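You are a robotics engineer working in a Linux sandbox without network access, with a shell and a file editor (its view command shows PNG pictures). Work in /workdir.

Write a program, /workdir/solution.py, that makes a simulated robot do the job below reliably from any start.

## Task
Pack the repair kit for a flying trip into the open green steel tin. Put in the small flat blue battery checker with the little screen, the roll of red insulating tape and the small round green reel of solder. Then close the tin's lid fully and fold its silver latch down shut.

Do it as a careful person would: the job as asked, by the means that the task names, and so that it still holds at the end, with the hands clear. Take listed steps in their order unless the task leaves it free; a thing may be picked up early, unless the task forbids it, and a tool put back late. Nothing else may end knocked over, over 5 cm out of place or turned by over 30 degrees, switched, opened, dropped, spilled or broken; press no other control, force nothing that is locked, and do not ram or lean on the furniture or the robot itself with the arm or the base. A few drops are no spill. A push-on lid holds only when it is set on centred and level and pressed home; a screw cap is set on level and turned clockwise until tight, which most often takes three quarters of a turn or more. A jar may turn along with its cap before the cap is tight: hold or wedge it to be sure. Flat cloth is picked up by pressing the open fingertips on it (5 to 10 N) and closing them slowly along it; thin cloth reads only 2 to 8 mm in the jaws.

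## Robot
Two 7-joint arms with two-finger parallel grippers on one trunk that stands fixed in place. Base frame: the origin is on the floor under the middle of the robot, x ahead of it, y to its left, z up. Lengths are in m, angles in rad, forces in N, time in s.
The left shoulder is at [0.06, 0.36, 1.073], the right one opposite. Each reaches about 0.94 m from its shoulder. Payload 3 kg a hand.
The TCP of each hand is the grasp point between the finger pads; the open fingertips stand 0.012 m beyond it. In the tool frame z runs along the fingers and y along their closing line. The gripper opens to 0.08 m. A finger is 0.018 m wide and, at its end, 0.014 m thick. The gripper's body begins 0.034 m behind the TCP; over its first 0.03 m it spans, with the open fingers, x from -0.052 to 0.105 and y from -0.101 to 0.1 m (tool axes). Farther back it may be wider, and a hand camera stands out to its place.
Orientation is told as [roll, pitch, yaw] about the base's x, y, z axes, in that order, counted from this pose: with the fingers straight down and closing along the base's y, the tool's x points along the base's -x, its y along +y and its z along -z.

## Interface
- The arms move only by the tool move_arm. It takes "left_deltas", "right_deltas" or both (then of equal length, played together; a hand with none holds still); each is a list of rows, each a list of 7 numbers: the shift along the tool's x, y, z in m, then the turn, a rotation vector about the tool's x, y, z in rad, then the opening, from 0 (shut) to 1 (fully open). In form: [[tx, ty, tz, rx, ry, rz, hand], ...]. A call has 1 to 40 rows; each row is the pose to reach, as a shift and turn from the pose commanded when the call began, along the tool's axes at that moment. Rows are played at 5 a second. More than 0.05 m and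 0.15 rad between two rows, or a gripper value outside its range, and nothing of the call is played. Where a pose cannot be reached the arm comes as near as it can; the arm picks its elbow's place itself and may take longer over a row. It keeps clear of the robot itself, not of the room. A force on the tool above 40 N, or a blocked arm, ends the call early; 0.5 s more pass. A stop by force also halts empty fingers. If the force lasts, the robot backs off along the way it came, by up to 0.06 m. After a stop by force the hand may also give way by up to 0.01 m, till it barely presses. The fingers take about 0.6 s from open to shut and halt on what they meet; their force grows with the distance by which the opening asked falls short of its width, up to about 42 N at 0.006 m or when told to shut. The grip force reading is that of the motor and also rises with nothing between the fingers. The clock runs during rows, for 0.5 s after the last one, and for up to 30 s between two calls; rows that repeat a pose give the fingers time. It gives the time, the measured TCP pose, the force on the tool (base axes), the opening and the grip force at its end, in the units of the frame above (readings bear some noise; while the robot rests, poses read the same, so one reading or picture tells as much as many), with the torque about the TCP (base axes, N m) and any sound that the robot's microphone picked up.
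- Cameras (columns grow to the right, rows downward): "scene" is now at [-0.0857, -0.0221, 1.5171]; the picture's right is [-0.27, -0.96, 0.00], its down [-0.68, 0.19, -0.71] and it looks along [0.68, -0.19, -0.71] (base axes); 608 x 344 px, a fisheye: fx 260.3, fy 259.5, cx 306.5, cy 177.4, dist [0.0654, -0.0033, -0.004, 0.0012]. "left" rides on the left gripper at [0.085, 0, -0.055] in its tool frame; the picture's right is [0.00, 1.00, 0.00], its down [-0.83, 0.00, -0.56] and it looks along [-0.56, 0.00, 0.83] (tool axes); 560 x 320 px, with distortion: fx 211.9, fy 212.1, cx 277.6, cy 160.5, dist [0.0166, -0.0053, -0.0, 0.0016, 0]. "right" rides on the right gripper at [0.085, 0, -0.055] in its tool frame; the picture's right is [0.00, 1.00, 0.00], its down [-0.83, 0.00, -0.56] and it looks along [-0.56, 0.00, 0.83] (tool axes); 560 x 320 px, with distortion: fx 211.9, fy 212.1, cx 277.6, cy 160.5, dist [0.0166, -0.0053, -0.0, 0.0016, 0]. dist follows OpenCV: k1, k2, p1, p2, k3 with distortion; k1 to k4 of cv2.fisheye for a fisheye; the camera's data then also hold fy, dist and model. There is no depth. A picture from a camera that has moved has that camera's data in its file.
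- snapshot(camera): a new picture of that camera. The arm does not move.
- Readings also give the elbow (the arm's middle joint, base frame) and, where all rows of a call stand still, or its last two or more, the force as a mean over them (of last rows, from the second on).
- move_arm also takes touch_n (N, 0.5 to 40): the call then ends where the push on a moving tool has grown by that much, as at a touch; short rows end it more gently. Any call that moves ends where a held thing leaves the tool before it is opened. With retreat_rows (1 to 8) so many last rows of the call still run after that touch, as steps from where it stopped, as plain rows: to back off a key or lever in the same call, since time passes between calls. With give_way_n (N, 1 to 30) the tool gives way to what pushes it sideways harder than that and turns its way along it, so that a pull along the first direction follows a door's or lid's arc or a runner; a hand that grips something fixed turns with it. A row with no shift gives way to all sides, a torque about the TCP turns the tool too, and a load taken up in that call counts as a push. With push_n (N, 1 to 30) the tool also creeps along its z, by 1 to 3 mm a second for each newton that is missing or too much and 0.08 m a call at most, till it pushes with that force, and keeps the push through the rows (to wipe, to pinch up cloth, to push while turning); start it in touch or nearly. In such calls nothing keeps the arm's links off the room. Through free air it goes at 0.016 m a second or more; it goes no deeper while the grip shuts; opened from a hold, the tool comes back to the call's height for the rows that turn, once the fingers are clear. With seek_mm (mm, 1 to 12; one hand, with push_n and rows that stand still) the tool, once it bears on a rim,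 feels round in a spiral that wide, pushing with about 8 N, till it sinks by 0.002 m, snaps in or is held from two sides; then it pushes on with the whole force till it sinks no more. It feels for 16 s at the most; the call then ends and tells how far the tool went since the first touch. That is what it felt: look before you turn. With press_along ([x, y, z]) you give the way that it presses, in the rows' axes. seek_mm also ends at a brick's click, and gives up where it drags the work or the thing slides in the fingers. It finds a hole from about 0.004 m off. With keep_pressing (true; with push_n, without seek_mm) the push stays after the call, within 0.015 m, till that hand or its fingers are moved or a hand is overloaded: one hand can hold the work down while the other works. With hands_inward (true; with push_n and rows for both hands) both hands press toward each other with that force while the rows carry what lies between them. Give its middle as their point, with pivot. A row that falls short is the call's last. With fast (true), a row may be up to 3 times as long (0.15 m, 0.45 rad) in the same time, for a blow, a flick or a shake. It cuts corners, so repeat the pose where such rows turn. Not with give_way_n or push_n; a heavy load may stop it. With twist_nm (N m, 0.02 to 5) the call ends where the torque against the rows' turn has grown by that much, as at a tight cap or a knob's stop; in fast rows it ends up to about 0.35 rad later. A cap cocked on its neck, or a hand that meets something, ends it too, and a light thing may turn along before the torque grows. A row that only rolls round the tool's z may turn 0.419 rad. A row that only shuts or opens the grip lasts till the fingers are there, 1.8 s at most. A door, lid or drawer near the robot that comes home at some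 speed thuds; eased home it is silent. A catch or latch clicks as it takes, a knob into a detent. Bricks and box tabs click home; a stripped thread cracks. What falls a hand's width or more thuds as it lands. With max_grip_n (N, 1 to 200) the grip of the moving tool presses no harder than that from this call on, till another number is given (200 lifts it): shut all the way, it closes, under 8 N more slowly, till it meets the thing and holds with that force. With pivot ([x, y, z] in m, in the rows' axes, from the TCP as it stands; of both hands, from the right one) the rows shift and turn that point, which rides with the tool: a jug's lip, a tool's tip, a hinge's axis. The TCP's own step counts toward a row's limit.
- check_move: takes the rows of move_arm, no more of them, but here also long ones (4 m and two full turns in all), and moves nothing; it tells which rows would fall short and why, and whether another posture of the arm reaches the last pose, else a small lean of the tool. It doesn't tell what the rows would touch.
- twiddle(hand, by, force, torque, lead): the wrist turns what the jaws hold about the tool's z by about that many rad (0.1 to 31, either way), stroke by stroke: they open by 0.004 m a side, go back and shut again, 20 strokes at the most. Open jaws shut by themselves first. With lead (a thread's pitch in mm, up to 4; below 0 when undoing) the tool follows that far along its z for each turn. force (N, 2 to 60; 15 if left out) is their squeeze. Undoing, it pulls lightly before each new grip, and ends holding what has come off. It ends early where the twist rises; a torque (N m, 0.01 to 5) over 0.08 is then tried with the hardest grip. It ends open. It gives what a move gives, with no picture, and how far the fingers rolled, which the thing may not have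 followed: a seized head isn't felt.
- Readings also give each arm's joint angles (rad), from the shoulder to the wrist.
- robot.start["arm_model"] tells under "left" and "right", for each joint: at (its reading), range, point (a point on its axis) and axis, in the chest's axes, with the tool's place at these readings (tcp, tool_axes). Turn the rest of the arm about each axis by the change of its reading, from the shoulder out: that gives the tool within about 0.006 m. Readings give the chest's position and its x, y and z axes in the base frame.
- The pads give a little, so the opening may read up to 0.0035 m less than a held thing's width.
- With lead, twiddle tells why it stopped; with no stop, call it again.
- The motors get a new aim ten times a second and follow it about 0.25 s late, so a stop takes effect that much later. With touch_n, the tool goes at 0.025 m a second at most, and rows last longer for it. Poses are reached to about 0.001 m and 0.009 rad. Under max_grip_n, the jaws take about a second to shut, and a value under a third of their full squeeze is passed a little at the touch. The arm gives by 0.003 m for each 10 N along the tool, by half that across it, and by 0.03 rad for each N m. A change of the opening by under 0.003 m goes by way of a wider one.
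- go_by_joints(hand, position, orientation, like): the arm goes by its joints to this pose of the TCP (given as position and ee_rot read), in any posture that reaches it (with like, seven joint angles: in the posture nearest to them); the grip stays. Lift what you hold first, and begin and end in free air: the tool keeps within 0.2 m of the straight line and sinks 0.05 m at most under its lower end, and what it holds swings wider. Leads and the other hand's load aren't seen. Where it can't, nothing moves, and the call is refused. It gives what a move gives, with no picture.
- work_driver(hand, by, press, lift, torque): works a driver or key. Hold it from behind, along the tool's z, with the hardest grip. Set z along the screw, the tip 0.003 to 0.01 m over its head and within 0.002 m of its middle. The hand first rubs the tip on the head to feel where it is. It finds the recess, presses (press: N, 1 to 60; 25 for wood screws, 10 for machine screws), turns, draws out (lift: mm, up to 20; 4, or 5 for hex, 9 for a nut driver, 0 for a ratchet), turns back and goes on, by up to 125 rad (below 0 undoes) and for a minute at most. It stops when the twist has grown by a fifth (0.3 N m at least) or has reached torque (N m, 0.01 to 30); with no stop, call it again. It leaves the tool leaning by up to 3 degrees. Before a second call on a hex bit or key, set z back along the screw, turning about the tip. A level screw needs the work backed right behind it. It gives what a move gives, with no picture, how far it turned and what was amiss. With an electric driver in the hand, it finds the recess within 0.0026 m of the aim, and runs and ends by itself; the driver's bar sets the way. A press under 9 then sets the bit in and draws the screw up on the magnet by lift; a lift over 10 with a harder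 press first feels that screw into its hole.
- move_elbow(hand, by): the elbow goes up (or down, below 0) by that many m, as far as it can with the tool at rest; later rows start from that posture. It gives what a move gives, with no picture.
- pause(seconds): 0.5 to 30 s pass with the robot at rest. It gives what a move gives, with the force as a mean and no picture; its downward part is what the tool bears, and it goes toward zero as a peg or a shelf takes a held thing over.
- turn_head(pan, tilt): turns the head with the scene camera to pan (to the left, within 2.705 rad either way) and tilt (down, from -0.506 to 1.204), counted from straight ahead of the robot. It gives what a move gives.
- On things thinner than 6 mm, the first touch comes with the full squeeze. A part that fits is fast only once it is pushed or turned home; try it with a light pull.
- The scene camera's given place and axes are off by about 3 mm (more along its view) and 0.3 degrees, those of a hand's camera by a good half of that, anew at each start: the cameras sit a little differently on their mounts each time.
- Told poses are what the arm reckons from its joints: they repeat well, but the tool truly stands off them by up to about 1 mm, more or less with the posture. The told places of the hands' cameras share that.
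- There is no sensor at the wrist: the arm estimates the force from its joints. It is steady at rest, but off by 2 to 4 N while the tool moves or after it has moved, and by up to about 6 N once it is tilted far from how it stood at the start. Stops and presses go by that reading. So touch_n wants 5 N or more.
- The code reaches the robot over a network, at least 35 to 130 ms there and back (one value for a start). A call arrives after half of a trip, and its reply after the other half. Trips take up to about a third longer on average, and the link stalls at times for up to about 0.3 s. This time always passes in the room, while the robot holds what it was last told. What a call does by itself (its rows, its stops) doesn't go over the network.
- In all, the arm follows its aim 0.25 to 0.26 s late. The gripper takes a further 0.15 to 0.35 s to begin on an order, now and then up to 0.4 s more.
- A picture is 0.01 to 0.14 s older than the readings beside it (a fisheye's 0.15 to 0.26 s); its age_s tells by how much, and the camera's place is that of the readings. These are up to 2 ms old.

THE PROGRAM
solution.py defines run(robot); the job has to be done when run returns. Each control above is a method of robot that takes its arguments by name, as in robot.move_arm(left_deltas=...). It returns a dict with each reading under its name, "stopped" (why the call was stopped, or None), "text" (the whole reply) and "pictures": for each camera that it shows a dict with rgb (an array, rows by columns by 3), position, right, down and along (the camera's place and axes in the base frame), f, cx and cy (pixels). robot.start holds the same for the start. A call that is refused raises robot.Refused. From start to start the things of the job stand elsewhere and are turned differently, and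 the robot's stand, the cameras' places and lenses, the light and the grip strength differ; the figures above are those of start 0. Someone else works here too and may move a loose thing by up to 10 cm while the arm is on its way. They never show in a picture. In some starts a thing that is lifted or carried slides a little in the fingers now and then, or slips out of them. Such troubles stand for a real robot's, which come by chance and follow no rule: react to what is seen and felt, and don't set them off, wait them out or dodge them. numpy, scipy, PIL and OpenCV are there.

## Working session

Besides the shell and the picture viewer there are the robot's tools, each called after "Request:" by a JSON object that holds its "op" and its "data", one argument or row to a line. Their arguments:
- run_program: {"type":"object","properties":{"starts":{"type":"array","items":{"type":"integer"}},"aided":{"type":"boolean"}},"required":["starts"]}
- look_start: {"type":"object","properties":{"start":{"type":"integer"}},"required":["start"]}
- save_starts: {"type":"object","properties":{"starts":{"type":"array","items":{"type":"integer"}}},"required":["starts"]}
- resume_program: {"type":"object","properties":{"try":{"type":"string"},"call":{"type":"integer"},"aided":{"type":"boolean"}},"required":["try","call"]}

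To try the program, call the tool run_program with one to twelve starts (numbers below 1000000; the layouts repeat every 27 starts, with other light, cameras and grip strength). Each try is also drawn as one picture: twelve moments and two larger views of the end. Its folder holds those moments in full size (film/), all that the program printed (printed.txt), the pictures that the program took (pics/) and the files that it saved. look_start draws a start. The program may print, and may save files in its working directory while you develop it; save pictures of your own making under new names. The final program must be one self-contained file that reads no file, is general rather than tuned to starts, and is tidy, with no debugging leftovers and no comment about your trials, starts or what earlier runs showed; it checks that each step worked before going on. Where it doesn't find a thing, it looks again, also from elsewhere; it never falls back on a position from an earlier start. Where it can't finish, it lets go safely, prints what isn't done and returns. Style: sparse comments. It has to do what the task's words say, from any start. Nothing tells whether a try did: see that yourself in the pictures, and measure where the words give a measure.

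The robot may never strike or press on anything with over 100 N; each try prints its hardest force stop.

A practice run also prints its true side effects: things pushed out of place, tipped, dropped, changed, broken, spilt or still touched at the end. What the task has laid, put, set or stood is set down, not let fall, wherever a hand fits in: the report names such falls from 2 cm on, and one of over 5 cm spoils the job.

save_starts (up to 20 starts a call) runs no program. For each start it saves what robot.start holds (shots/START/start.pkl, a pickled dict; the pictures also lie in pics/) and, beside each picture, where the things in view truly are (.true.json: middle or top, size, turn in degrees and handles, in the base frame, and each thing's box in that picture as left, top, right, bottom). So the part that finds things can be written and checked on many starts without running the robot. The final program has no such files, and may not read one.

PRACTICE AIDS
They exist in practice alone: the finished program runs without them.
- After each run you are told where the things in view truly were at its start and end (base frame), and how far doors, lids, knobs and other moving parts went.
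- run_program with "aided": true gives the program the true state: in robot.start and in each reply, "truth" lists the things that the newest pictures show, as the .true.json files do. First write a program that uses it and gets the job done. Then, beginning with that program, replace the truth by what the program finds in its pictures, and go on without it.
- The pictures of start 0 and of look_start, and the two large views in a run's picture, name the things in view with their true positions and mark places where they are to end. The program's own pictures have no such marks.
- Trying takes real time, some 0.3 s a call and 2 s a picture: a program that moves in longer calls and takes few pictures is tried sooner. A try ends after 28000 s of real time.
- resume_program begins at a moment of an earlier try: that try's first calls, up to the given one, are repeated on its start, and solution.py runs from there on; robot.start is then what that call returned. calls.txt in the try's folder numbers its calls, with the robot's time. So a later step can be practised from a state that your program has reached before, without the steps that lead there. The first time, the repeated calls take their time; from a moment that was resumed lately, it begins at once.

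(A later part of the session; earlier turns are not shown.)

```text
      164.7 move left rows=5  p=[0.7303, 0.0686, 1.0863] r=[0.0, 16.0, -89.0] F=[0.5, -0.2, -2.1] w=0.0  
      165.7 go_b left dq=0.01  p=[0.7306, 0.0607, 1.0906] r=[0.0, 10.0, -89.0] F=[0.3, 2.2, -0.1] w=0.0  
    view#27 left tint=[ 0.1  -0.09]
    view#28 scene tint=[ 0.1  -0.13]
    fit_tin n=2 m=0.88 [0.732 0.166 0.9   6.29  0.   ] err(tin xyz)=[ 2.7 -2.1  0.4] -0.6 lid=-0.0 latch=97.1
      167.3 move left rows=4  p=[0.7322, 0.0603, 1.0407] r=[-0.0, 10.0, -90.0] F=[-0.2, -0.2, -0.6] w=0.0  
      170.1 move left rows=11 {'touch_n': 12} p=[0.7319, 0.0709, 1.011] r=[-0.0, 10.0, -90.0] F=[-0.6, 0.4, 0.1] w=0.0  
      171.1 move left rows=2 {'touch_n': 12} p=[0.7326, 0.0735, 1.0107] r=[-0.0, 10.0, -90.0] F=[0.0, -0.1, 0.1] w=0.0  
      172.1 move left rows=2 {'touch_n': 12} p=[0.7323, 0.0756, 1.0107] r=[-0.0, 10.0, -90.0] F=[0.5, 0.1, 0.9] w=0.0  
      173.0 move left rows=2 {'touch_n': 12} p=[0.7324, 0.078, 1.0108] r=[-0.0, 10.0, -90.0] F=[0.4, 0.6, -0.4] w=0.0  ['heard: click']
      174.8 move left rows=6  p=[0.732, 0.0597, 1.0912] r=[-0.0, 10.0, -90.0] F=[-0.3, 0.0, -2.1] w=0.0  
  > finish [] sim=175 real=243
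  > recover [] sim=175 real=243
  > park ['left'] sim=175 real=243
      177.1 go_b left dq=0.02  p=[0.6695, 0.2473, 1.2598] r=[2.0, 7.0, -59.0] F=[-0.3, -0.7, -1.0] w=0.0  
      178.6 go_b left dq=0.09  p=[0.5171, 0.3862, 1.3661] r=[3.0, 3.0, -29.0] F=[-1.5, 0.5, 1.0] w=0.0  
      180.9 go_b left dq=0.02  p=[0.3308, 0.4395, 1.3997] r=[-0.0, -0.0, 0.0] F=[-0.2, -0.7, -0.4] w=0.0  
  > park ['right'] sim=181 real=248
The kit is packed and the tin is latched.
real=248 cpu=23

start 4: the program ran to its end; ended at 379 s after 205 calls; force stops 0; side effects: pack checker was let fall 2 cm into its place; picture: runs/014_start4/film.png
truly, at the start (base frame, m): pack checker middle [0.639, 0.355, 0.913], turned 22.0 degrees; steel battery tin middle [0.667, -0.039, 0.967], turned -77.0 degrees; insulating tape middle [0.694, -0.412, 0.909], turned 44.0 degrees; solder reel middle [0.781, -0.291, 0.911], turned -74.0 degrees; battery tin lid middle [0.745, -0.021, 1.104], turned to 98.0 degrees (shut 0.0, open 98.0); battery tin latch middle [0.767, -0.016, 1.191], turned to 100.0 degrees (shut 0.0, open 100.0)
truly, at the end (base frame, m): steel battery tin middle [0.666, -0.039, 0.967], turned -78.0 degrees; battery tin lid middle [0.667, -0.039, 1.038], turned to -0.0 degrees (shut 0.0, open 98.0); battery tin latch middle [0.598, -0.054, 1.011], turned to 0.1 degrees (shut 0.0, open 100.0)
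truly, parts that move: battery tin lid turns from 0 (shut) to 98 (open) degrees: 98 at the start, -0 to 98 on the way, -0 at the end; battery tin latch turns from 0 (shut) to 100 (open) degrees: 100 at the start, 0.1 to 100 on the way, 0.1 at the end; case clip turns from 0 (shut) to 90 (open) degrees: -0 at the start, -0 to -0 on the way, -0 at the end; kitchen scale tare button slides from 0 (shut) to 2 (open) mm: -0 at the start, -0 to -0 on the way, -0 at the end; second drone motor turns from 0 (shut) to 360 (open) degrees: -0 at the start, -0 to -0 on the way, -0 at the end; second drone motor turns from 0 (shut) to 360 (open) degrees: -0 at the start, -0 to -0 on the way, -0 at the end; second drone motor turns from 0 (shut) to 360 (open) degrees: -0 at the start, -0 to -0 on the way, -0 at the end; second drone motor turns from 0 (shut) to 360 (open) degrees: -0 at the start, -0 to -0 on the way, -0 at the end
 move right rows=14 {'touch_n': 8} p=[0.771, -0.0155, 1.1956] r=[-0.0, 30.0, -167.0] F=[-0.6, -0.1, 3.0] w=0.0704  
      342.5 move right rows=5 {'max_grip_n': 10} p=[0.771, -0.0156, 1.1956] r=[-0.0, 30.0, -167.0] F=[-0.4, 0.2, 2.1] w=0.032  
      349.9 move right rows=34  p=[0.5753, -0.0593, 1.0467] r=[0.0, 15.0, -168.0] F=[-1.1, -0.4, 6.0] w=0.032  ['heard: thud']
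      351.5 move right rows=3 {'max_grip_n': 200} p=[0.5753, -0.0592, 1.045] r=[-0.0, 15.0, -168.0] F=[-1.5, -1.3, 1.5] w=0.056  
      352.7 move right rows=3  p=[0.5752, -0.0593, 1.086] r=[-0.0, 15.0, -168.0] F=[-0.1, -0.8, 0.1] w=0.056  
    view#59 right tint=[ 0.1  -0.12]
    view#60 scene tint=[ 0.11 -0.12]
    lid_standing 0.0 -0.0
  > fold_latch [] sim=353 real=493
  > park ['right'] sim=353 real=494
      356.0 go_b right dq=0.03  p=[0.538, -0.3075, 1.266] r=[-7.0, 3.0, 94.0] F=[1.8, 0.6, -0.3] w=0.056  
      358.5 go_b right dq=0.01  p=[0.3295, -0.4399, 1.4001] r=[-0.0, -0.0, -0.0] F=[-0.8, -0.5, -0.4] w=0.056  
      360.9 move left rows=5  p=[0.3296, 0.4401, 1.4] r=[-0.0, 0.0, 0.0] F=[-1.2, 1.4, 1.2] w=0.0  
      363.3 go_b left dq=0.01  p=[0.5536, 0.2654, 1.2848] r=[3.0, -4.0, 8.0] F=[-1.4, -0.3, 0.1] w=0.0  
      365.7 go_b left dq=0.02  p=[0.5673, -0.0611, 1.0895] r=[0.0, -10.0, 13.0] F=[-2.0, 0.3, 0.1] w=0.0  
    view#61 left tint=[ 0.14 -0.15]
    view#62 scene tint=[ 0.1  -0.12]
    fit_tin n=2 m=0.89 [ 0.667 -0.039  0.899  4.935  0.   ] err(tin xyz)=[ 0.6 -1.9 -0.8] +0.7 lid=-0.0 latch=95.6
      367.6 move left rows=5  p=[0.5644, -0.0622, 1.0393] r=[0.0, -10.0, 13.0] F=[-2.4, 0.9, 0.5] w=0.0  
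      370.4 move left rows=11 {'touch_n': 12} p=[0.5751, -0.0592, 1.01] r=[0.0, -10.0, 13.0] F=[-3.7, 0.5, 0.8] w=0.0  
      371.4 move left rows=2 {'touch_n': 12} p=[0.5771, -0.0589, 1.0095] r=[0.0, -10.0, 13.0] F=[-1.6, -0.9, -0.8] w=0.0  
      372.4 move left rows=2 {'touch_n': 12} p=[0.5799, -0.0581, 1.0096] r=[0.0, -10.0, 13.0] F=[-0.7, -0.2, 1.0] w=0.0  ['heard: click']
      374.4 move left rows=7  p=[0.5634, -0.0621, 1.0896] r=[0.0, -10.0, 13.0] F=[-0.9, 0.8, -0.2] w=0.0  
  > finish [] sim=374 real=512
  > recover [] sim=374 real=512
  > park ['left'] sim=374 real=512
      376.9 go_b left dq=0.00  p=[0.5535, 0.2647, 1.2853] r=[4.0, -4.0, 8.0] F=[-2.6, -0.4, -0.9] w=0.0  
      378.5 go_b left dq=0.02  p=[0.3298, 0.4394, 1.3993] r=[0.0, -0.0, 0.0] F=[-2.6, -0.6, -0.8] w=0.0  
  > park ['right'] sim=378 real=516
The kit is packed and the tin is latched.
real=516 cpu=53

start 7: the program ran to its end; ended at 266 s after 140 calls; force stops 0; side effects: none; picture: runs/014_start7/film.png
truly, at the start (base frame, m): pack checker middle [0.741, 0.358, 0.913], turned 73.0 degrees; steel battery tin middle [0.669, 0.006, 0.967], turned -173.0 degrees; insulating tape middle [0.705, -0.375, 0.909], turned 20.0 degrees; solder reel middle [0.615, -0.203, 0.911], turned -58.0 degrees; battery tin lid middle [0.678, -0.073, 1.104], turned to 98.0 degrees (shut 0.0, open 98.0); battery tin latch middle [0.681, -0.096, 1.191], turned to 100.0 degrees (shut 0.0, open 100.0)
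truly, at the end (base frame, m): steel battery tin middle [0.667, 0.007, 0.967], turned -173.0 degrees; battery tin lid middle [0.667, 0.005, 1.038], turned to -0.0 degrees (shut 0.0, open 98.0); battery tin latch middle [0.658, 0.075, 1.011], turned to 0.1 degrees (shut 0.0, open 100.0)
truly, parts that move: battery tin lid turns from 0 (shut) to 98 (open) degrees: 98 at the start, -0 to 98 on the way, -0 at the end; battery tin latch turns from 0 (shut) to 100 (open) degrees: 100 at the start, 0.1 to 100 on the way, 0.1 at the end; case clip turns from 0 (shut) to 90 (open) degrees: -0 at the start, -0 to -0 on the way, -0 at the end; kitchen scale tare button slides from 0 (shut) to 2 (open) mm: -0 at the start, -0 to -0 on the way, -0 at the end; key ring turns from -5 (shut) to 150 (open) degrees: -0.5 at the start, -0.5 to -0.5 on the way, -0.5 at the end; second drone motor turns from 0 (shut) to 360 (open) degrees: -0 at the start, -0 to -0 on the way, -0 at the end; second drone motor turns from 0 (shut) to 360 (open) degrees: -0 at the start, -0 to -0 on the way, -0 at the end; second drone motor turns from 0 (shut) to 360 (open) degrees: -0 at the start, -0 to -0 on the way, -0 at the end
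0
      225.4 move right rows=14 {'touch_n': 8} p=[0.6807, -0.1016, 1.198] r=[0.0, -15.0, 97.0] F=[0.0, -0.6, -0.7] w=0.0697  
      230.0 move right rows=5 {'max_grip_n': 10} p=[0.6811, -0.1017, 1.1981] r=[0.0, -15.0, 97.0] F=[0.0, -0.5, -1.1] w=0.032  
      237.4 move right rows=34  p=[0.655, 0.0977, 1.0486] r=[0.0, 0.0, 98.0] F=[-0.9, 1.1, 1.3] w=0.032  ['heard: thud']
      239.1 move right rows=3 {'max_grip_n': 200} p=[0.6551, 0.0975, 1.0472] r=[0.0, 0.0, 98.0] F=[-1.8, 0.1, -0.9] w=0.0559  
      240.3 move right rows=3  p=[0.6552, 0.0975, 1.0874] r=[0.0, 0.0, 98.0] F=[-0.7, -0.5, -1.2] w=0.0559  
    view#38 right tint=[ 0.1  -0.15]
    view#39 scene tint=[ 0.15 -0.19]
    lid_standing 0.0 -0.0
  > fold_latch [] sim=240 real=333
  > park ['right'] sim=240 real=334
      243.4 go_b right dq=0.00  p=[0.6518, -0.1438, 1.2562] r=[-1.0, 1.0, 65.0] F=[-1.2, -0.4, -0.4] w=0.0559  
      245.2 go_b right dq=0.02  p=[0.5232, -0.343, 1.3642] r=[-2.0, 1.0, 32.0] F=[-0.2, 0.1, -0.5] w=0.0559  
      246.9 go_b right dq=0.02  p=[0.3298, -0.4393, 1.3996] r=[0.0, -0.0, -0.0] F=[0.1, 1.0, -0.6] w=0.0559  
      249.9 move left rows=5  p=[0.3304, 0.4396, 1.3997] r=[0.0, -0.0, 0.0] F=[0.2, -1.9, -0.1] w=0.0  
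      252.2 go_b left dq=0.01  p=[0.5544, 0.3228, 1.2829] r=[-2.0, -5.0, -43.0] F=[-0.1, -2.0, -0.3] w=0.0  
      253.8 go_b left dq=0.01  p=[0.6532, 0.1071, 1.0915] r=[-0.0, -10.0, -83.0] F=[-1.2, -1.1, -0.3] w=0.0  
    view#40 left tint=[ 0.11 -0.14]
    view#41 scene tint=[ 0.16 -0.18]
    fit_tin n=2 m=0.75 [0.667 0.002 0.901 3.284 0.   ] err(tin xyz)=[0.3 1.9 1.2] +1.2 lid=-0.0 latch=96.7
      256.6 move left rows=5  p=[0.652, 0.1072, 1.0419] r=[-0.0, -10.0, -82.0] F=[-0.5, -1.3, 1.6] w=0.0  
      259.4 move left rows=11 {'touch_n': 12} p=[0.6536, 0.096, 1.0111] r=[-0.0, -10.0, -82.0] F=[-0.7, 0.1, -0.3] w=0.0  
      260.5 move left rows=2 {'touch_n': 12} p=[0.6542, 0.0933, 1.0112] r=[-0.0, -10.0, -82.0] F=[-0.8, 0.1, -0.4] w=0.0  ['heard: click']
      262.5 move left rows=7  p=[0.6522, 0.1073, 1.0917] r=[0.0, -10.0, -82.0] F=[0.5, 1.0, -0.3] w=0.0  
  > finish [] sim=262 real=354
  > recover [] sim=262 real=354
  > park ['left'] sim=262 real=354
      264.2 go_b left dq=0.02  p=[0.5545, 0.3239, 1.2836] r=[-2.0, -5.0, -43.0] F=[-0.9, -1.0, -0.4] w=0.0  
      265.9 go_b left dq=0.02  p=[0.3295, 0.4403, 1.4001] r=[-0.0, -0.0, 0.0] F=[-1.7, -1.0, 0.9] w=0.0  
  > park ['right'] sim=266 real=356
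The kit is packed and the tin is latched.
real=356 cpu=36

start 8: the program ran to its end; ended at 473 s after 259 calls; force stops 0; side effects: insulating tape was let fall 3 cm into its place; picture: runs/014_start8/film.png
truly, at the start (base frame, m): pack checker middle [0.793, 0.369, 0.913], turned 87.0 degrees; steel battery tin middle [0.738, -0.051, 0.967], turned -34.0 degrees; insulating tape middle [0.764, -0.428, 0.909], turned -178.0 degrees; solder reel middle [0.763, -0.211, 0.911], turned 102.0 degrees; battery tin lid middle [0.783, 0.016, 1.104], turned to 98.0 degrees (shut 0.0, open 98.0); battery tin latch middle [0.795, 0.034, 1.191], turned to 100.0 degrees (shut 0.0, open 100.0)
truly, at the end (base frame, m): pack checker middle [0.775, -0.08, 0.928], turned 154.0 degrees; steel battery tin middle [0.736, -0.05, 0.967], turned -34.0 degrees; insulating tape middle [0.727, -0.061, 0.913], turned 162.0 degrees; solder reel middle [0.712, -0.072, 0.934], turned 65.0 degrees; battery tin lid middle [0.736, -0.049, 1.038], turned to -0.0 degrees (shut 0.0, open 98.0); battery tin latch middle [0.697, -0.107, 1.011], turned to 0.1 degrees (shut 0.0, open 100.0)
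truly, parts that move: battery tin lid turns from 0 (shut) to 98 (open) degrees: 98 at the start, -0 to 98 on the way, -0 at the end; battery tin latch turns from 0 (shut) to 100 (open) degrees: 100 at the start, 0.1 to 100 on the way, 0.1 at the end; case clip turns from 0 (shut) to 90 (open) degrees: -0 at the start, -0 to -0 on the way, -0 at the end; key ring turns from -5 (shut) to 150 (open) degrees: -0.5 at the start, -0.5 to -0.5 on the way, -0.5 at the end; kitchen scale tare button slides from 0 (shut) to 2 (open) mm: -0 at the start, -0 to -0 on the way, -0 at the end; second drone motor turns from 0 (shut) to 360 (open) degrees: -0 at the start, -0 to -0 on the way, -0 at the end; second drone motor turns from 0 (shut) to 360 (open) degrees: -0 at the start, -0 to -0 on the way, -0 at the end; second drone motor turns from 0 (shut) to 360 (open) degrees: -0 at the start, -0 to -0 on the way, -0 at the end
view#60 right tint=[ 0.03 -0.09]
    view#61 scene tint=[ 0.09 -0.1 ]
    fit_tin n=2 m=0.90 [ 0.739 -0.045  0.902  5.691  1.71 ] err(tin xyz)=[-2.7  2.8  1.8] +0.1 lid=98.0 latch=100.0
      439.2 move right rows=14 {'touch_n': 8} p=[0.7963, 0.0406, 1.199] r=[-0.0, -45.0, 56.0] F=[1.0, -1.0, 0.1] w=0.0701  
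      443.6 move right rows=5 {'max_grip_n': 10} p=[0.7969, 0.0399, 1.1992] r=[-0.0, -45.0, 56.0] F=[3.8, -1.3, 0.7] w=0.0319  
      451.0 move right rows=34  p=[0.6841, -0.1265, 1.0495] r=[-0.0, -30.0, 56.0] F=[-0.8, -1.6, 1.7] w=0.0319  ['heard: thud']
      453.3 move right rows=3 {'max_grip_n': 200} p=[0.685, -0.1253, 1.0471] r=[0.0, -30.0, 56.0] F=[-2.1, 0.1, -0.2] w=0.0559  
      454.5 move right rows=3  p=[0.684, -0.1274, 1.0902] r=[0.0, -30.0, 56.0] F=[-0.1, 1.0, -1.2] w=0.0559  
    view#62 right tint=[ 0.1  -0.09]
    view#63 scene tint=[ 0.1 -0.1]
    lid_standing 0.02790419 -0.0
  > fold_latch [] sim=454 real=587
  > park ['left'] sim=454 real=588
      457.5 move right rows=5  p=[0.6836, -0.1267, 1.0898] r=[-0.0, -30.0, 56.0] F=[0.5, 0.4, 1.3] w=0.0  
      459.1 go_b right dq=0.00  p=[0.6887, -0.1497, 1.109] r=[1.0, -12.0, 53.0] F=[0.3, 1.5, -1.2] w=0.0  
      460.0 go_b right dq=0.02  p=[0.6807, -0.1331, 1.092] r=[-0.0, -10.0, 56.0] F=[0.3, 0.2, 0.1] w=0.0  
    view#64 right tint=[ 0.11 -0.09]
    view#65 scene tint=[ 0.1 -0.1]
    fit_tin n=2 m=0.87 [ 0.736 -0.046  0.902  5.683  0.   ] err(tin xyz)=[-2.   0.5  1.8] -0.4 lid=-0.0 latch=99.7
      461.9 move right rows=5  p=[0.6767, -0.1332, 1.0418] r=[-0.0, -10.0, 56.0] F=[1.3, 0.8, 0.9] w=0.0  
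      464.7 move right rows=11 {'touch_n': 12} p=[0.6825, -0.1243, 1.0122] r=[-0.0, -10.0, 56.0] F=[0.8, -1.1, 0.3] w=0.0  
      465.7 move right rows=2 {'touch_n': 12} p=[0.6837, -0.1224, 1.0122] r=[-0.0, -10.0, 56.0] F=[0.4, -1.3, -0.6] w=0.0  
      466.7 move right rows=2 {'touch_n': 12} p=[0.6857, -0.1203, 1.0124] r=[-0.0, -10.0, 56.0] F=[0.2, -0.7, -0.7] w=0.0  ['heard: click']
      468.8 move right rows=7  p=[0.6765, -0.1332, 1.0927] r=[-0.0, -10.0, 56.0] F=[-0.2, 0.3, -1.1] w=0.0  
  > finish [] sim=469 real=603
  > recover [] sim=469 real=603
  > park ['left'] sim=469 real=603
  > park ['right'] sim=469 real=603
      471.0 go_b right dq=0.02  p=[0.5635, -0.3354, 1.2836] r=[-0.0, -4.0, 29.0] F=[-0.2, 0.2, -0.9] w=0.0  
      472.6 go_b right dq=0.02  p=[0.3297, -0.4393, 1.3996] r=[0.0, -0.0, -0.0] F=[0.2, 0.8, -1.1] w=0.0  
The kit is packed and the tin is latched.
real=606 cpu=60

start 12: the program ran to its end; ended at 212 s after 111 calls; force stops 0; side effects: pack checker was let fall 2 cm into its place; picture: runs/014_start12/film.png
truly, at the start (base frame, m): pack checker middle [0.616, 0.32, 0.913], turned 102.0 degrees; steel battery tin middle [0.616, 0.074, 0.967], turned -135.0 degrees; insulating tape middle [0.737, -0.444, 0.909], turned -177.0 degrees; solder reel middle [0.728, -0.319, 0.911], turned 65.0 degrees; battery tin lid middle [0.673, 0.018, 1.104], turned to 98.0 degrees (shut 0.0, open 98.0); battery tin latch middle [0.689, 0.002, 1.191], turned to 100.0 degrees (shut 0.0, open 100.0)
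truly, at the end (base frame, m): steel battery tin middle [0.617, 0.075, 0.967], turned -135.0 degrees; battery tin lid middle [0.618, 0.075, 1.038], turned to -0.0 degrees (shut 0.0, open 98.0); battery tin latch middle [0.568, 0.124, 1.011], turned to 0.1 degrees (shut 0.0, open 100.0)
truly, parts that move: battery tin lid turns from 0 (shut) to 98 (open) degrees: 98 at the start, -0 to 98 on the way, -0 at the end; battery tin latch turns from 0 (shut) to 100 (open) degrees: 100 at the start, 0.1 to 100 on the way, 0.1 at the end; case clip turns from 0 (shut) to 90 (open) degrees: -0 at the start, -0 to -0 on the way, -0 at the end; kitchen scale tare button slides from 0 (shut) to 2 (open) mm: -0 at the start, -0 to -0 on the way, -0 at the end; key ring turns from -5 (shut) to 150 (open) degrees: -0.5 at the start, -0.5 to -0.5 on the way, -0.5 at the end; second drone motor turns from 0 (shut) to 360 (open) degrees: -0 at the start, -0 to -0 on the way, -0 at the end; second drone motor turns from 0 (shut) to 360 (open) degrees: -0 at the start, -0 to -0 on the way, -0 at the end; second drone motor turns from 0 (shut) to 360 (open) degrees: -0 at the start, -0 to -0 on the way, -0 at the end
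.0] w=0.0696  
      179.8 move left rows=5 {'max_grip_n': 10} p=[0.6916, -0.0006, 1.1994] r=[0.0, -15.0, -45.0] F=[0.4, -0.2, 0.1] w=0.0321  
      187.2 move left rows=34  p=[0.5498, 0.143, 1.0488] r=[0.0, -15.0, -45.0] F=[-1.5, 3.1, 1.0] w=0.0321  ['heard: thud']
      188.7 move left rows=3 {'max_grip_n': 200} p=[0.55, 0.142, 1.049] r=[0.0, -15.0, -45.0] F=[0.2, 0.6, 1.0] w=0.0561  
      189.8 move left rows=3  p=[0.5501, 0.1419, 1.0894] r=[0.0, -15.0, -45.0] F=[0.2, -0.2, -1.8] w=0.0561  
    view#28 left tint=[ 0.15 -0.14]
    view#29 scene tint=[ 0.14 -0.16]
    lid_standing 0.031111412 -0.0
  > fold_latch [] sim=190 real=287
  > park ['left'] sim=190 real=287
      192.8 go_b left dq=0.02  p=[0.3298, 0.44, 1.3996] r=[0.0, -0.0, 0.0] F=[0.4, 0.8, -0.5] w=0.0561  
      195.0 move right rows=5  p=[0.3303, -0.4393, 1.4003] r=[0.0, 0.0, -0.0] F=[0.3, 1.1, 0.7] w=0.0  
      197.1 go_b right dq=0.01  p=[0.5035, -0.3314, 1.3497] r=[-2.0, 2.0, 43.0] F=[0.8, -0.3, 0.1] w=0.0  
      198.5 go_b right dq=0.00  p=[0.5955, -0.111, 1.2448] r=[-3.0, 6.0, 88.0] F=[0.6, 1.0, 0.4] w=0.0  
      200.0 go_b right dq=0.04  p=[0.5438, 0.1476, 1.093] r=[0.0, 10.0, 135.0] F=[-0.4, -0.5, -0.5] w=0.0  
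    view#30 right tint=[ 0.25 -0.22]
    view#31 scene tint=[ 0.14 -0.17]
    fit_tin n=2 m=0.91 [0.618 0.074 0.903 3.921 0.   ] err(tin xyz)=[ 0.5 -0.5  3.1] -0.3 lid=-0.0 latch=100.0
      201.6 move right rows=4  p=[0.5435, 0.1482, 1.0437] r=[-0.0, 10.0, 135.0] F=[-0.1, 0.3, 1.0] w=0.0  
      204.4 move right rows=11 {'touch_n': 12} p=[0.5515, 0.1415, 1.013] r=[0.0, 10.0, 135.0] F=[-0.6, 0.5, -0.3] w=0.0  
      205.3 move right rows=2 {'touch_n': 12} p=[0.5528, 0.1393, 1.014] r=[-0.0, 10.0, 135.0] F=[-0.3, 0.7, -0.8] w=0.0  
      206.3 move right rows=2 {'touch_n': 12} p=[0.5551, 0.1375, 1.0137] r=[-0.0, 10.0, 135.0] F=[-0.8, 0.0, 0.2] w=0.0  ['heard: click']
      208.0 move right rows=6  p=[0.5436, 0.1489, 1.0935] r=[0.0, 10.0, 135.0] F=[-0.3, 0.9, -0.3] w=0.0  
  > finish [] sim=208 real=310
  > recover [] sim=208 real=310
  > park ['left'] sim=208 real=310
  > park ['right'] sim=208 real=310
      209.4 go_b right dq=0.01  p=[0.5955, -0.1113, 1.2457] r=[-3.0, 6.0, 88.0] F=[-0.4, -1.0, -0.9] w=0.0  
      210.8 go_b right dq=0.00  p=[0.503, -0.3318, 1.3498] r=[-3.0, 2.0, 43.0] F=[0.4, 0.0, -0.2] w=0.0  
      212.1 go_b right dq=0.02  p=[0.3292, -0.4403, 1.401] r=[0.0, -0.0, 0.0] F=[-0.9, 1.0, -0.8] w=0.0  
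The kit is packed and the tin is latched.
real=314 cpu=32

start 16: the program ran to its end; ended at 571 s after 315 calls; force stops 0; side effects: none; picture: runs/014_start16/film.png
truly, at the start (base frame, m): pack checker middle [0.63, 0.272, 0.913], turned -154.0 degrees; steel battery tin middle [0.683, -0.12, 0.967], turned -164.0 degrees; insulating tape middle [0.758, -0.369, 0.909], turned -97.0 degrees; solder reel middle [0.722, -0.275, 0.911], turned 134.0 degrees; battery tin lid middle [0.706, -0.197, 1.104], turned to 98.0 degrees (shut 0.0, open 98.0); battery tin latch middle [0.712, -0.218, 1.191], turned to 100.0 degrees (shut 0.0, open 100.0)
truly, at the end (base frame, m): pack checker middle [0.629, 0.263, 0.913], turned -157.0 degrees; steel battery tin middle [0.683, -0.12, 0.967], turned -164.0 degrees; solder reel middle [0.679, -0.113, 0.934], turned 148.0 degrees; battery tin lid middle [0.706, -0.197, 1.104], turned to 98.0 degrees (shut 0.0, open 98.0); battery tin latch middle [0.712, -0.218, 1.191], turned to 100.0 degrees (shut 0.0, open 100.0)
truly, parts that move: battery tin lid turns from 0 (shut) to 98 (open) degrees: 98 at the start, 98 to 98 on the way, 98 at the end; battery tin latch turns from 0 (shut) to 100 (open) degrees: 100 at the start, 100 to 100 on the way, 100 at the end; case clip turns from 0 (shut) to 90 (open) degrees: -0 at the start, -0 to -0 on the way, -0 at the end; kitchen scale tare button slides from 0 (shut) to 2 (open) mm: -0 at the start, -0 to -0 on the way, -0 at the end; second drone motor turns from 0 (shut) to 360 (open) degrees: -0 at the start, -0 to -0 on the way, -0 at the end; second drone motor turns from 0 (shut) to 360 (open) degrees: -0 at the start, -0 to -0 on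 the way, -0 at the end; second drone motor turns from 0 (shut) to 360 (open) degrees: -0 at the start, -0 to -0 on the way, -0 at the end; second drone motor turns from 0 (shut) to 360 (open) degrees: -0 at the start, -0 to -0 on the way, -0 at the end
0] F=[0.8, 1.1, 2.2] w=0.0796  
      544.8 go_b left dq=0.02  p=[0.3305, 0.4396, 1.4] r=[-0.0, 0.0, 0.0] F=[0.9, 1.2, 0.0] w=0.0796  
  > park ['right'] sim=545 real=702
    view#93 scene tint=[ 0.15 -0.12]
    view#94 left tint=[ 0.13 -0.11]
    view#95 right tint=[ 0.13 -0.11]
    fit_tin n=3 m=0.92 [ 0.685 -0.124  0.902  3.429  1.71 ] err(tin xyz)=[-0.3  1.5  2.1] +0.4 lid=98.0 latch=100.0
    fit_checker n=3 m=0.93 [0.627 0.26  0.902 3.545] err=[-1.8 -3.2] +0 true=[0.629, 0.263, 0.913]
    fit_checker n=3 m=0.93 [0.627 0.26  0.902 3.545] err=[-1.8 -3.2] +0 true=[0.629, 0.263, 0.913]
  > choose ['checker'] sim=545 real=707
    plan left c=3.5 fall=0.004 drop=0.003 grasp=[  0.   0. 113.] goal=[ 0.    -0.021  0.066] [  0.  -3. 286.] hops=2 spot=None
  > take ['checker'] sim=545 real=711
  > park ['right'] sim=545 real=711
      554.8 go_b left dq=0.03  p=[0.5035, 0.4076, 1.2572] r=[-12.0, 14.0, 30.0] F=[1.3, 2.9, -0.1] w=0.0796  
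      556.6 go_b left dq=0.03  p=[0.5973, 0.3136, 1.0911] r=[6.0, 18.0, 74.0] F=[0.9, 2.4, 0.7] w=0.0796  
      558.4 go_b left dq=0.03  p=[0.6364, 0.2368, 1.0212] r=[0.0, 0.0, 113.0] F=[1.4, 1.4, 1.6] w=0.0796  
    view#96 left tint=[ 0.11 -0.09]
    fit_checker n=1 m=0.73 [0.63  0.265 0.902 3.556] err=[1.2 1.8] +1 true=[0.629, 0.263, 0.913]
    fit_checker n=1 m=0.73 [0.63  0.265 0.902 3.556] err=[1.2 1.8] +1 true=[0.629, 0.263, 0.913]
      562.5 move left rows=13 {'touch_n': 8} p=[0.6403, 0.2424, 0.9707] r=[0.0, 0.0, 114.0] F=[0.0, 1.6, 2.2] w=0.0796  
    view#97 left tint=[ 0.12 -0.09]
    fit_checker n=1 m=0.40 [0.63  0.264 0.902 3.559] err=[0.9 1.1] +1 true=[0.629, 0.263, 0.913]
    fit_checker n=1 m=0.40 [0.63  0.264 0.902 3.559] err=[0.9 1.1] +1 true=[0.629, 0.263, 0.913]
Trouble: the checker is not to be seen where it was.
  > recover [] sim=562 real=728
      564.8 move left rows=4  p=[0.6362, 0.2373, 1.0203] r=[0.0, 0.0, 113.0] F=[-0.5, 0.4, -0.1] w=0.0796  
  > finish [] sim=565 real=730
  > recover [] sim=565 real=730
  > park ['left'] sim=565 real=730
      567.4 go_b left dq=0.04  p=[0.5968, 0.3155, 1.0971] r=[6.0, 17.0, 74.0] F=[0.3, 1.2, -1.0] w=0.0796  
      569.2 go_b left dq=0.01  p=[0.5013, 0.4109, 1.2612] r=[-11.0, 13.0, 30.0] F=[0.2, 1.4, 1.1] w=0.0796  
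      571.0 go_b left dq=0.02  p=[0.3299, 0.4401, 1.4002] r=[-0.0, -0.0, 0.0] F=[1.2, 0.5, 0.5] w=0.0796  
  > park ['right'] sim=571 real=734
Not done: the checker is not in the tin; the lid is not shut; the latch is not folded shut.
real=734 cpu=89

start 17: the program ran to its end; ended at 676 s after 259 calls; force stops 0; side effects: none; picture: runs/014_start17/film.png
truly, at the start (base frame, m): pack checker middle [0.624, 0.367, 0.913], turned 94.0 degrees; steel battery tin middle [0.632, 0.113, 0.967], turned 87.0 degrees; insulating tape middle [0.764, -0.322, 0.909], turned 90.0 degrees; solder reel middle [0.772, -0.113, 0.911], turned -107.0 degrees; battery tin lid middle [0.552, 0.116, 1.104], turned to 98.0 degrees (shut 0.0, open 98.0); battery tin latch middle [0.53, 0.117, 1.191], turned to 100.0 degrees (shut 0.0, open 100.0)
truly, at the end (base frame, m): pack checker middle [0.624, 0.367, 0.913], turned 94.0 degrees; steel battery tin middle [0.632, 0.113, 0.967], turned 87.0 degrees; insulating tape middle [0.669, -0.316, 0.909], turned 90.0 degrees; solder reel middle [0.761, -0.185, 0.911], turned -107.0 degrees; battery tin lid middle [0.552, 0.116, 1.104], turned to 98.0 degrees (shut 0.0, open 98.0); battery tin latch middle [0.53, 0.117, 1.191], turned to 100.0 degrees (shut 0.0, open 100.0)
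truly, parts that move: battery tin lid turns from 0 (shut) to 98 (open) degrees: 98 at the start, 98 to 98 on the way, 98 at the end; battery tin latch turns from 0 (shut) to 100 (open) degrees: 100 at the start, 100 to 100 on the way, 100 at the end; case clip turns from 0 (shut) to 90 (open) degrees: -0 at the start, -0 to -0 on the way, -0 at the end; second drone motor turns from 0 (shut) to 360 (open) degrees: -0 at the start, -0 to -0 on the way, -0 at the end; second drone motor turns from 0 (shut) to 360 (open) degrees: -0 at the start, -0 to -0 on the way, -0 at the end; second drone motor turns from 0 (shut) to 360 (open) degrees: -0 at the start, -0 to -0 on the way, -0 at the end; fan rotor turns from 0 (shut) to 360 (open) degrees: -0 at the start, -0 to -0 on the way, -0 at the end; second drone motor turns from 0 (shut) to 360 (open) degrees: -0 at the start, -0 to -0 on the way, -0 at the end

      642.1 go_b right dq=0.01  p=[0.7359, -0.1623, 1.0098] r=[-0.0, -0.0, -60.0] F=[1.3, -0.2, 0.6] w=0.0  
    view#70 right tint=[ 0.13 -0.11]
    fit_reel n=1 m=1.00 [ 0.739 -0.158  0.896  0.   ] err=[-1.4  0.5] +0 true=[0.74, -0.159, 0.911]
    fit_reel n=1 m=1.00 [ 0.739 -0.158  0.896  0.   ] err=[-1.4  0.5] +0 true=[0.74, -0.159, 0.911]
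      645.9 move right rows=15 {'touch_n': 8} p=[0.7385, -0.1584, 0.9424] r=[-0.0, -0.0, -60.0] F=[1.0, 0.0, 0.0] w=0.0  
      648.3 move right rows=15 {'touch_n': 6} p=[0.739, -0.1584, 0.9346] r=[-0.0, -0.0, -60.0] F=[0.6, -0.2, 0.5] w=0.0 stopped in row 9 (right hand): the force on the tool changed 
      651.1 move right rows=11 {'push_n': 7} p=[0.7855, -0.1415, 0.9345] r=[0.0, -0.0, -60.0] F=[-0.3, -2.1, 6.9] w=0.0  
      652.6 move right rows=5  p=[0.7855, -0.1418, 1.0061] r=[0.0, 0.0, -60.0] F=[1.1, 0.5, -0.5] w=0.0  
  > choose ['reel'] sim=653 real=878
  > drag ['reel'] sim=653 real=883
  > park ['left'] sim=653 real=883
      659.9 go_b right dq=0.01  p=[0.786, -0.1415, 1.0107] r=[-0.0, 0.0, 0.0] F=[1.4, 0.4, -0.2] w=0.0  
    view#71 right tint=[ 0.13 -0.11]
    fit_reel n=1 m=1.00 [ 0.783 -0.143  0.896  0.   ] err=[-1.6 -0.5] +0 true=[0.785, -0.143, 0.911]
    fit_reel n=1 m=1.00 [ 0.783 -0.144  0.896  0.   ] err=[-1.6 -0.5] +0 true=[0.785, -0.143, 0.911]
      663.8 move right rows=15 {'touch_n': 8} p=[0.7837, -0.1433, 0.9429] r=[-0.0, 0.0, 0.0] F=[1.0, -0.3, 1.2] w=0.0  
      666.2 move right rows=15 {'touch_n': 6} p=[0.7839, -0.1433, 0.9347] r=[-0.0, 0.0, 0.0] F=[1.5, 0.5, 1.2] w=0.0 stopped in row 10 (right hand): the force on the tool change 
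      669.2 move right rows=12 {'push_n': 7} p=[0.7593, -0.1858, 0.9345] r=[0.0, -0.0, 0.0] F=[2.2, 1.6, 7.1] w=0.0  
      670.7 move right rows=5  p=[0.7578, -0.1872, 1.0051] r=[-0.0, 0.0, 0.0] F=[1.2, 0.5, -0.8] w=0.0  
  > recover [] sim=671 real=901
  > finish [] sim=671 real=901
  > recover [] sim=671 real=901
  > park ['left'] sim=671 real=901
  > park ['right'] sim=671 real=901
      672.9 go_b right dq=0.05  p=[0.6768, -0.3192, 1.193] r=[-0.0, 0.0, 0.0] F=[1.6, 1.1, 0.4] w=0.0  
      675.1 go_b right dq=0.01  p=[0.5221, -0.4109, 1.329] r=[-0.0, 0.0, 0.0] F=[0.6, -0.2, -1.1] w=0.0  
      676.5 go_b right dq=0.01  p=[0.3304, -0.4394, 1.3993] r=[-0.0, -0.0, 0.0] F=[0.3, 0.0, -0.6] w=0.0  
Not done: the checker is not in the tin; the tape is not in the tin; the reel is not in the tin; the lid is not shut; the latch is not folded shut.
real=906 cpu=195

start 22: the program ran to its end; ended at 169 s after 95 calls; force stops 0; side effects: pack checker was let fall 3 cm into its place; picture: runs/014_start22/film.png
truly, at the start (base frame, m): pack checker middle [0.621, 0.274, 0.913], turned 27.0 degrees; steel battery tin middle [0.616, -0.141, 0.967], turned 13.0 degrees; insulating tape middle [0.635, -0.35, 0.909], turned 20.0 degrees; solder reel middle [0.592, -0.439, 0.911], turned -90.0 degrees; battery tin lid middle [0.598, -0.063, 1.104], turned to 98.0 degrees (shut 0.0, open 98.0); battery tin latch middle [0.594, -0.041, 1.191], turned to 100.0 degrees (shut 0.0, open 100.0)
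truly, at the end (base frame, m): pack checker middle [0.615, -0.145, 0.917], turned -164.0 degrees; steel battery tin middle [0.615, -0.142, 0.967], turned 13.0 degrees; solder reel middle [0.616, -0.151, 0.959], turned -63.0 degrees; battery tin lid middle [0.615, -0.141, 1.038], turned to -0.0 degrees (shut 0.0, open 98.0); battery tin latch middle [0.631, -0.209, 1.011], turned to 0.1 degrees (shut 0.0, open 100.0)
truly, parts that move: battery tin lid turns from 0 (shut) to 98 (open) degrees: 98 at the start, -0 to 98 on the way, -0 at the end; battery tin latch turns from 0 (shut) to 100 (open) degrees: 100 at the start, 0.1 to 100 on the way, 0.1 at the end; kitchen scale tare button slides from 0 (shut) to 2 (open) mm: -0 at the start, -0 to -0 on the way, -0 at the end; case clip turns from 0 (shut) to 90 (open) degrees: -0 at the start, -0 to -0 on the way, -0 at the end; second drone motor turns from 0 (shut) to 360 (open) degrees: -0 at the start, -0 to -0 on the way, -0 at the end; second drone motor turns from 0 (shut) to 360 (open) degrees: -0 at the start, -0 to -0 on the way, -0 at the end; second drone motor turns from 0 (shut) to 360 (open) degrees: -0 at the start, -0 to -0 on the way, -0 at the end; second drone motor turns from 0 (shut) to 360 (open) degrees: -0 at the start, -0 to -0 on the way, -0 at the end
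4.0 go_b right dq=0.01  p=[0.5883, -0.0229, 1.2552] r=[-0.0, 15.0, 102.0] F=[1.1, -1.7, 0.1] w=0.0699  
    view#23 right tint=[ 0.05 -0.06]
    view#24 scene tint=[ 0.07 -0.07]
    fit_tin n=2 m=0.88 [ 0.614 -0.138  0.9    0.223  1.71 ] err(tin xyz)=[-0.8  1.  -0. ] -0.2 lid=98.0 latch=100.0
      137.6 move right rows=14 {'touch_n': 8} p=[0.5916, -0.0378, 1.197] r=[0.0, 15.0, 103.0] F=[1.0, 0.3, 1.4] w=0.0699  
      142.1 move right rows=5 {'max_grip_n': 10} p=[0.5917, -0.0376, 1.197] r=[0.0, 15.0, 103.0] F=[1.7, -0.1, 3.6] w=0.032  
      149.5 move right rows=34  p=[0.6359, -0.2334, 1.047] r=[-0.0, -16.0, 103.0] F=[-0.7, 1.1, 4.9] w=0.032  ['heard: thud']
      151.2 move right rows=3 {'max_grip_n': 200} p=[0.6361, -0.2334, 1.0459] r=[-0.0, -16.0, 103.0] F=[0.1, 0.4, 2.0] w=0.0559  
      152.4 move right rows=3  p=[0.6356, -0.2338, 1.086] r=[-0.0, -16.0, 103.0] F=[1.2, -0.5, -0.2] w=0.0559  
    view#25 right tint=[ 0.05 -0.06]
    view#26 scene tint=[ 0.08 -0.08]
    lid_standing 0.0 -0.0
  > fold_latch [] sim=152 real=206
  > park ['left'] sim=152 real=206
      155.2 move right rows=5  p=[0.6357, -0.2338, 1.0858] r=[-0.0, -16.0, 103.0] F=[1.5, -0.3, -0.4] w=0.0  
      156.3 go_b right dq=0.02  p=[0.6378, -0.2415, 1.091] r=[0.0, -10.0, 103.0] F=[0.4, 0.5, -0.6] w=0.0  
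    view#27 right tint=[ 0.05 -0.06]
    view#28 scene tint=[ 0.08 -0.08]
    fit_tin n=2 m=0.86 [ 0.614 -0.139  0.9    0.224  0.   ] err(tin xyz)=[ 0.1 -0.1 -0. ] -0.2 lid=-0.0 latch=95.6
      158.1 move right rows=5  p=[0.6379, -0.2428, 1.0409] r=[0.0, -10.0, 103.0] F=[0.3, 1.4, -0.1] w=0.0  
      160.8 move right rows=11 {'touch_n': 12} p=[0.6355, -0.2313, 1.0102] r=[0.0, -10.0, 103.0] F=[0.9, -0.7, 0.4] w=0.0  
      161.8 move right rows=2 {'touch_n': 12} p=[0.6351, -0.2293, 1.0102] r=[0.0, -10.0, 103.0] F=[0.7, -2.0, -0.5] w=0.0  
      162.7 move right rows=2 {'touch_n': 12} p=[0.6344, -0.2268, 1.0103] r=[0.0, -10.0, 103.0] F=[0.7, -1.9, -0.4] w=0.0  ['heard: click']
      164.7 move right rows=7  p=[0.6373, -0.2427, 1.0904] r=[0.0, -10.0, 103.0] F=[0.5, -0.3, -0.3] w=0.0  
  > finish [] sim=165 real=221
  > recover [] sim=165 real=221
  > park ['left'] sim=165 real=221
  > park ['right'] sim=165 real=221
      166.4 go_b right dq=0.02  p=[0.5281, -0.3726, 1.2755] r=[3.0, -4.0, 53.0] F=[1.0, 0.8, 0.7] w=0.0  
      168.9 go_b right dq=0.01  p=[0.3302, -0.4402, 1.3997] r=[-0.0, -0.0, -0.0] F=[1.5, -0.5, -1.0] w=0.0  
The kit is packed and the tin is latched.
real=225 cpu=21

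start 24: the program ran to its end; ended at 305 s after 161 calls; force stops 0; side effects: pack checker was let fall 3 cm into its place; picture: runs/014_start24/film.png
truly, at the start (base frame, m): pack checker middle [0.663, 0.216, 0.913], turned 99.0 degrees; steel battery tin middle [0.707, 0.03, 0.967], turned 155.0 degrees; insulating tape middle [0.641, -0.253, 0.909], turned -167.0 degrees; solder reel middle [0.673, -0.454, 0.911], turned 83.0 degrees; battery tin lid middle [0.673, -0.042, 1.104], turned to 98.0 degrees (shut 0.0, open 98.0); battery tin latch middle [0.663, -0.063, 1.191], turned to 100.0 degrees (shut 0.0, open 100.0)
truly, at the end (base frame, m): steel battery tin middle [0.708, 0.028, 0.967], turned 155.0 degrees; battery tin lid middle [0.708, 0.027, 1.038], turned to -0.0 degrees (shut 0.0, open 98.0); battery tin latch middle [0.737, 0.091, 1.011], turned to 0.1 degrees (shut 0.0, open 100.0)
truly, parts that move: battery tin lid turns from 0 (shut) to 98 (open) degrees: 98 at the start, -0 to 98 on the way, -0 at the end; battery tin latch turns from 0 (shut) to 100 (open) degrees: 100 at the start, 0.1 to 100 on the way, 0.1 at the end; case clip turns from 0 (shut) to 90 (open) degrees: -0 at the start, -0 to -0 on the way, -0 at the end; key ring turns from -5 (shut) to 150 (open) degrees: -0.5 at the start, -0.5 to -0.5 on the way, -0.5 at the end; second drone motor turns from 0 (shut) to 360 (open) degrees: -0 at the start, -0 to -0 on the way, -0 at the end; second drone motor turns from 0 (shut) to 360 (open) degrees: -0 at the start, -0 to -0 on the way, -0 at the end; second drone motor turns from 0 (shut) to 360 (open) degrees: -0 at the start, -0 to -0 on the way, -0 at the end; second drone motor turns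 from 0 (shut) to 360 (open) degrees: -0 at the start, -0 to -0 on the way, -0 at the end
 -0.14]
    fit_tin n=2 m=0.87 [0.708 0.027 0.902 2.714 1.71 ] err(tin xyz)=[-2.  -1.   1.8] +0.5 lid=98.0 latch=100.0
      267.5 move left rows=14 {'touch_n': 8} p=[0.6651, -0.0665, 1.1982] r=[0.0, -45.0, -115.0] F=[1.7, 0.9, -0.4] w=0.0696  
      271.9 move left rows=5 {'max_grip_n': 10} p=[0.6651, -0.0665, 1.1986] r=[0.0, -45.0, -114.0] F=[1.9, 1.7, -1.8] w=0.0318  
      279.3 move left rows=34  p=[0.7485, 0.1163, 1.0493] r=[0.0, -45.0, -114.0] F=[3.5, 1.4, 1.7] w=0.0321  ['heard: thud']
      280.9 move left rows=3 {'max_grip_n': 200} p=[0.7486, 0.1162, 1.0482] r=[0.0, -45.0, -114.0] F=[0.7, -0.3, -0.3] w=0.0561  
      282.0 move left rows=3  p=[0.7483, 0.1164, 1.0882] r=[0.0, -45.0, -114.0] F=[2.4, 0.0, -0.7] w=0.0561  
    view#42 left tint=[-0.   -0.08]
    view#43 scene tint=[ 0.13 -0.14]
    lid_standing 0.0 -0.0
  > fold_latch [] sim=282 real=368
  > park ['right'] sim=282 real=369
      284.7 move left rows=5  p=[0.7483, 0.1164, 1.0881] r=[0.0, -45.0, -114.0] F=[2.2, 0.6, -1.6] w=0.0  
      287.6 go_b left dq=0.00  p=[0.7427, 0.1407, 1.1743] r=[-18.0, -6.0, -37.0] F=[1.9, 1.1, 0.2] w=0.0  
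      290.9 go_b left dq=0.01  p=[0.7522, 0.1242, 1.0921] r=[0.0, 10.0, 65.0] F=[0.2, -0.6, 0.7] w=0.0  
    view#44 left tint=[ 0.06 -0.1 ]
    view#45 scene tint=[ 0.13 -0.14]
    fit_tin n=2 m=0.83 [0.708 0.025 0.902 2.719 0.   ] err(tin xyz)=[-1.4 -0.3  1.8] +0.8 lid=-0.0 latch=99.1
      292.6 move left rows=4  p=[0.7514, 0.1212, 1.0423] r=[0.0, 10.0, 66.0] F=[0.3, 0.3, 0.7] w=0.0  
      295.4 move left rows=11 {'touch_n': 12} p=[0.7475, 0.1112, 1.0121] r=[0.0, 10.0, 66.0] F=[0.2, 0.0, 0.0] w=0.0  
      296.3 move left rows=2 {'touch_n': 12} p=[0.7459, 0.109, 1.0122] r=[0.0, 10.0, 66.0] F=[2.6, -1.1, 0.5] w=0.0  
      297.3 move left rows=2 {'touch_n': 12} p=[0.7451, 0.107, 1.0123] r=[-0.0, 10.0, 66.0] F=[0.2, -2.6, -0.1] w=0.0  ['heard: click']
      299.1 move left rows=6  p=[0.7515, 0.1212, 1.0923] r=[-0.0, 10.0, 66.0] F=[1.3, -1.3, 0.5] w=0.0  
  > finish [] sim=299 real=386
  > recover [] sim=299 real=386
  > park ['left'] sim=299 real=386
      301.4 go_b left dq=0.01  p=[0.6683, 0.2763, 1.2528] r=[-4.0, 5.0, 43.0] F=[-0.2, -0.8, 0.9] w=0.0  
      303.6 go_b left dq=0.01  p=[0.5146, 0.3897, 1.3586] r=[-3.0, 1.0, 21.0] F=[0.4, -1.2, 0.9] w=0.0  
      305.2 go_b left dq=0.02  p=[0.3302, 0.4405, 1.4002] r=[0.0, -0.0, 0.0] F=[0.7, -1.5, -0.1] w=0.0  
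  > park ['right'] sim=305 real=390
The kit is packed and the tin is latched.
real=390 cpu=42

start 26: the program ran to its end; ended at 639 s after 400 calls; force stops 0; side effects: pack checker was let fall 4 cm into its place; insulating tape was let fall 3 cm into its place; picture: runs/014_start26/film.png
truly, at the start (base frame, m): pack checker middle [0.243, 0.712, 0.913], turned -77.0 degrees; steel battery tin middle [0.381, 0.532, 0.967], turned -156.0 degrees; insulating tape middle [0.8, 0.193, 0.909], turned -93.0 degrees; solder reel middle [0.496, 0.28, 0.911], turned -49.0 degrees; battery tin lid middle [0.414, 0.46, 1.104], turned to 98.0 degrees (shut 0.0, open 98.0); battery tin latch middle [0.424, 0.439, 1.191], turned to 100.0 degrees (shut 0.0, open 100.0)
truly, at the end (base frame, m): pack checker middle [0.305, 0.709, 0.944], turned -54.0 degrees; steel battery tin middle [0.381, 0.532, 0.967], turned -156.0 degrees; solder reel middle [0.521, 0.375, 0.911], turned -101.0 degrees; battery tin lid middle [0.414, 0.46, 1.104], turned to 98.0 degrees (shut 0.0, open 98.0); battery tin latch middle [0.424, 0.439, 1.191], turned to 100.0 degrees (shut 0.0, open 100.0)
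truly, parts that move: battery tin lid turns from 0 (shut) to 98 (open) degrees: 98 at the start, 98 to 98 on the way, 98 at the end; battery tin latch turns from 0 (shut) to 100 (open) degrees: 100 at the start, 100 to 100 on the way, 100 at the end; kitchen scale tare button slides from 0 (shut) to 2 (open) mm: -0 at the start, -0 to -0 on the way, -0 at the end; second drone motor turns from 0 (shut) to 360 (open) degrees: -0 at the start, -0 to -0 on the way, -0 at the end; second drone motor turns from 0 (shut) to 360 (open) degrees: -0 at the start, -0 to -0 on the way, -0 at the end; second drone motor turns from 0 (shut) to 360 (open) degrees: -0 at the start, -0 to -0 on the way, -0 at the end; bottom left parts cabinet drawer slides from 0 (shut) to 125 (open) mm: 0 at the start, 0 to 0 on the way, 0 at the end; top left parts cabinet drawer slides from 0 (shut) to 125 (open) mm: 0 at the start, 0 to 0 on the way, 0 at the end
 0.3225, 1.159] r=[1.0, -10.0, 179.0] F=[-1.0, 0.3, -0.9] w=0.07  
      612.5 go_b left dq=0.08  p=[0.534, 0.3732, 1.016] r=[0.0, -10.0, 180.0] F=[-1.1, 0.4, 1.2] w=0.07  
    view#139 left tint=[ 0.13 -0.11]
Trouble: the reel is not to be seen where it was.
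  > recover [] sim=612 real=750
  > search ['reel'] sim=612 real=750
  > park ['left'] sim=612 real=750
      614.5 go_b left dq=0.01  p=[0.5374, 0.3719, 1.2028] r=[-5.0, -5.0, -175.0] F=[-1.5, 0.8, -0.2] w=0.07  
      617.1 go_b left dq=0.01  p=[0.4499, 0.421, 1.3145] r=[-3.0, 2.0, -87.0] F=[0.9, -0.9, -1.7] w=0.07  
      619.8 go_b left dq=0.01  p=[0.33, 0.4403, 1.3998] r=[0.0, 0.0, 0.0] F=[-1.6, -1.8, -1.0] w=0.07  
  > park ['right'] sim=620 real=757
    view#140 scene tint=[ 0.02 -0.06]
    view#141 left tint=[ 0.13 -0.12]
    view#142 right tint=[ 0.05 -0.11]
    fit_tin n=3 m=0.86 [0.382 0.529 0.901 3.572 1.71 ] err(tin xyz)=[0.4 0.3 1.3] +0.6 lid=98.0 latch=100.0
    fit_reel n=3 m=0.78 [0.516 0.373 0.901 0.   ] err=[-4.9 -1.8] +0 true=[0.521, 0.375, 0.911]
    fit_reel n=3 m=0.79 [0.516 0.373 0.901 0.   ] err=[-4.9 -1.8] +0 true=[0.521, 0.375, 0.911]
  > choose ['reel'] sim=620 real=760
    plan left c=3.1 fall=0.013 drop=0.011 grasp=[  0. -10. 180.] goal=[ 0.    -0.025  0.052] [  0.   0. 295.] hops=3 spot=None
  > take ['reel'] sim=620 real=764
  > park ['right'] sim=620 real=764
      627.1 go_b left dq=0.03  p=[0.4567, 0.3905, 1.2929] r=[-5.0, 1.0, -90.0] F=[-1.3, 1.6, -1.4] w=0.07  
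      629.8 go_b left dq=0.07  p=[0.5302, 0.322, 1.159] r=[0.0, -10.0, 179.0] F=[-1.0, 0.1, -1.3] w=0.07  
      631.1 go_b left dq=0.08  p=[0.5332, 0.3731, 1.0154] r=[0.0, -10.0, -180.0] F=[-1.0, -0.1, -0.1] w=0.07  
    view#143 left tint=[ 0.13 -0.11]
    fit_reel n=1 m=0.46 [0.522 0.373 0.901 0.   ] err=[ 1.1 -2.2] +0 true=[0.521, 0.375, 0.911]
Trouble: the reel is not to be seen where it was.
  > recover [] sim=631 real=773
  > finish [] sim=631 real=773
  > recover [] sim=631 real=773
  > park ['left'] sim=631 real=773
      633.2 go_b left dq=0.02  p=[0.5358, 0.3715, 1.2016] r=[-5.0, -5.0, -175.0] F=[1.6, -1.0, 0.5] w=0.07  
      635.9 go_b left dq=0.02  p=[0.4488, 0.421, 1.3136] r=[-3.0, 3.0, -87.0] F=[-1.7, 0.3, 0.1] w=0.07  
      638.5 go_b left dq=0.01  p=[0.3303, 0.4403, 1.4] r=[0.0, 0.0, -0.0] F=[-1.2, -0.6, -0.5] w=0.07  
  > park ['right'] sim=638 real=780
Not done: the checker is not in the tin; the reel is not in the tin; the lid is not shut; the latch is not folded shut.
real=780 cpu=128
```

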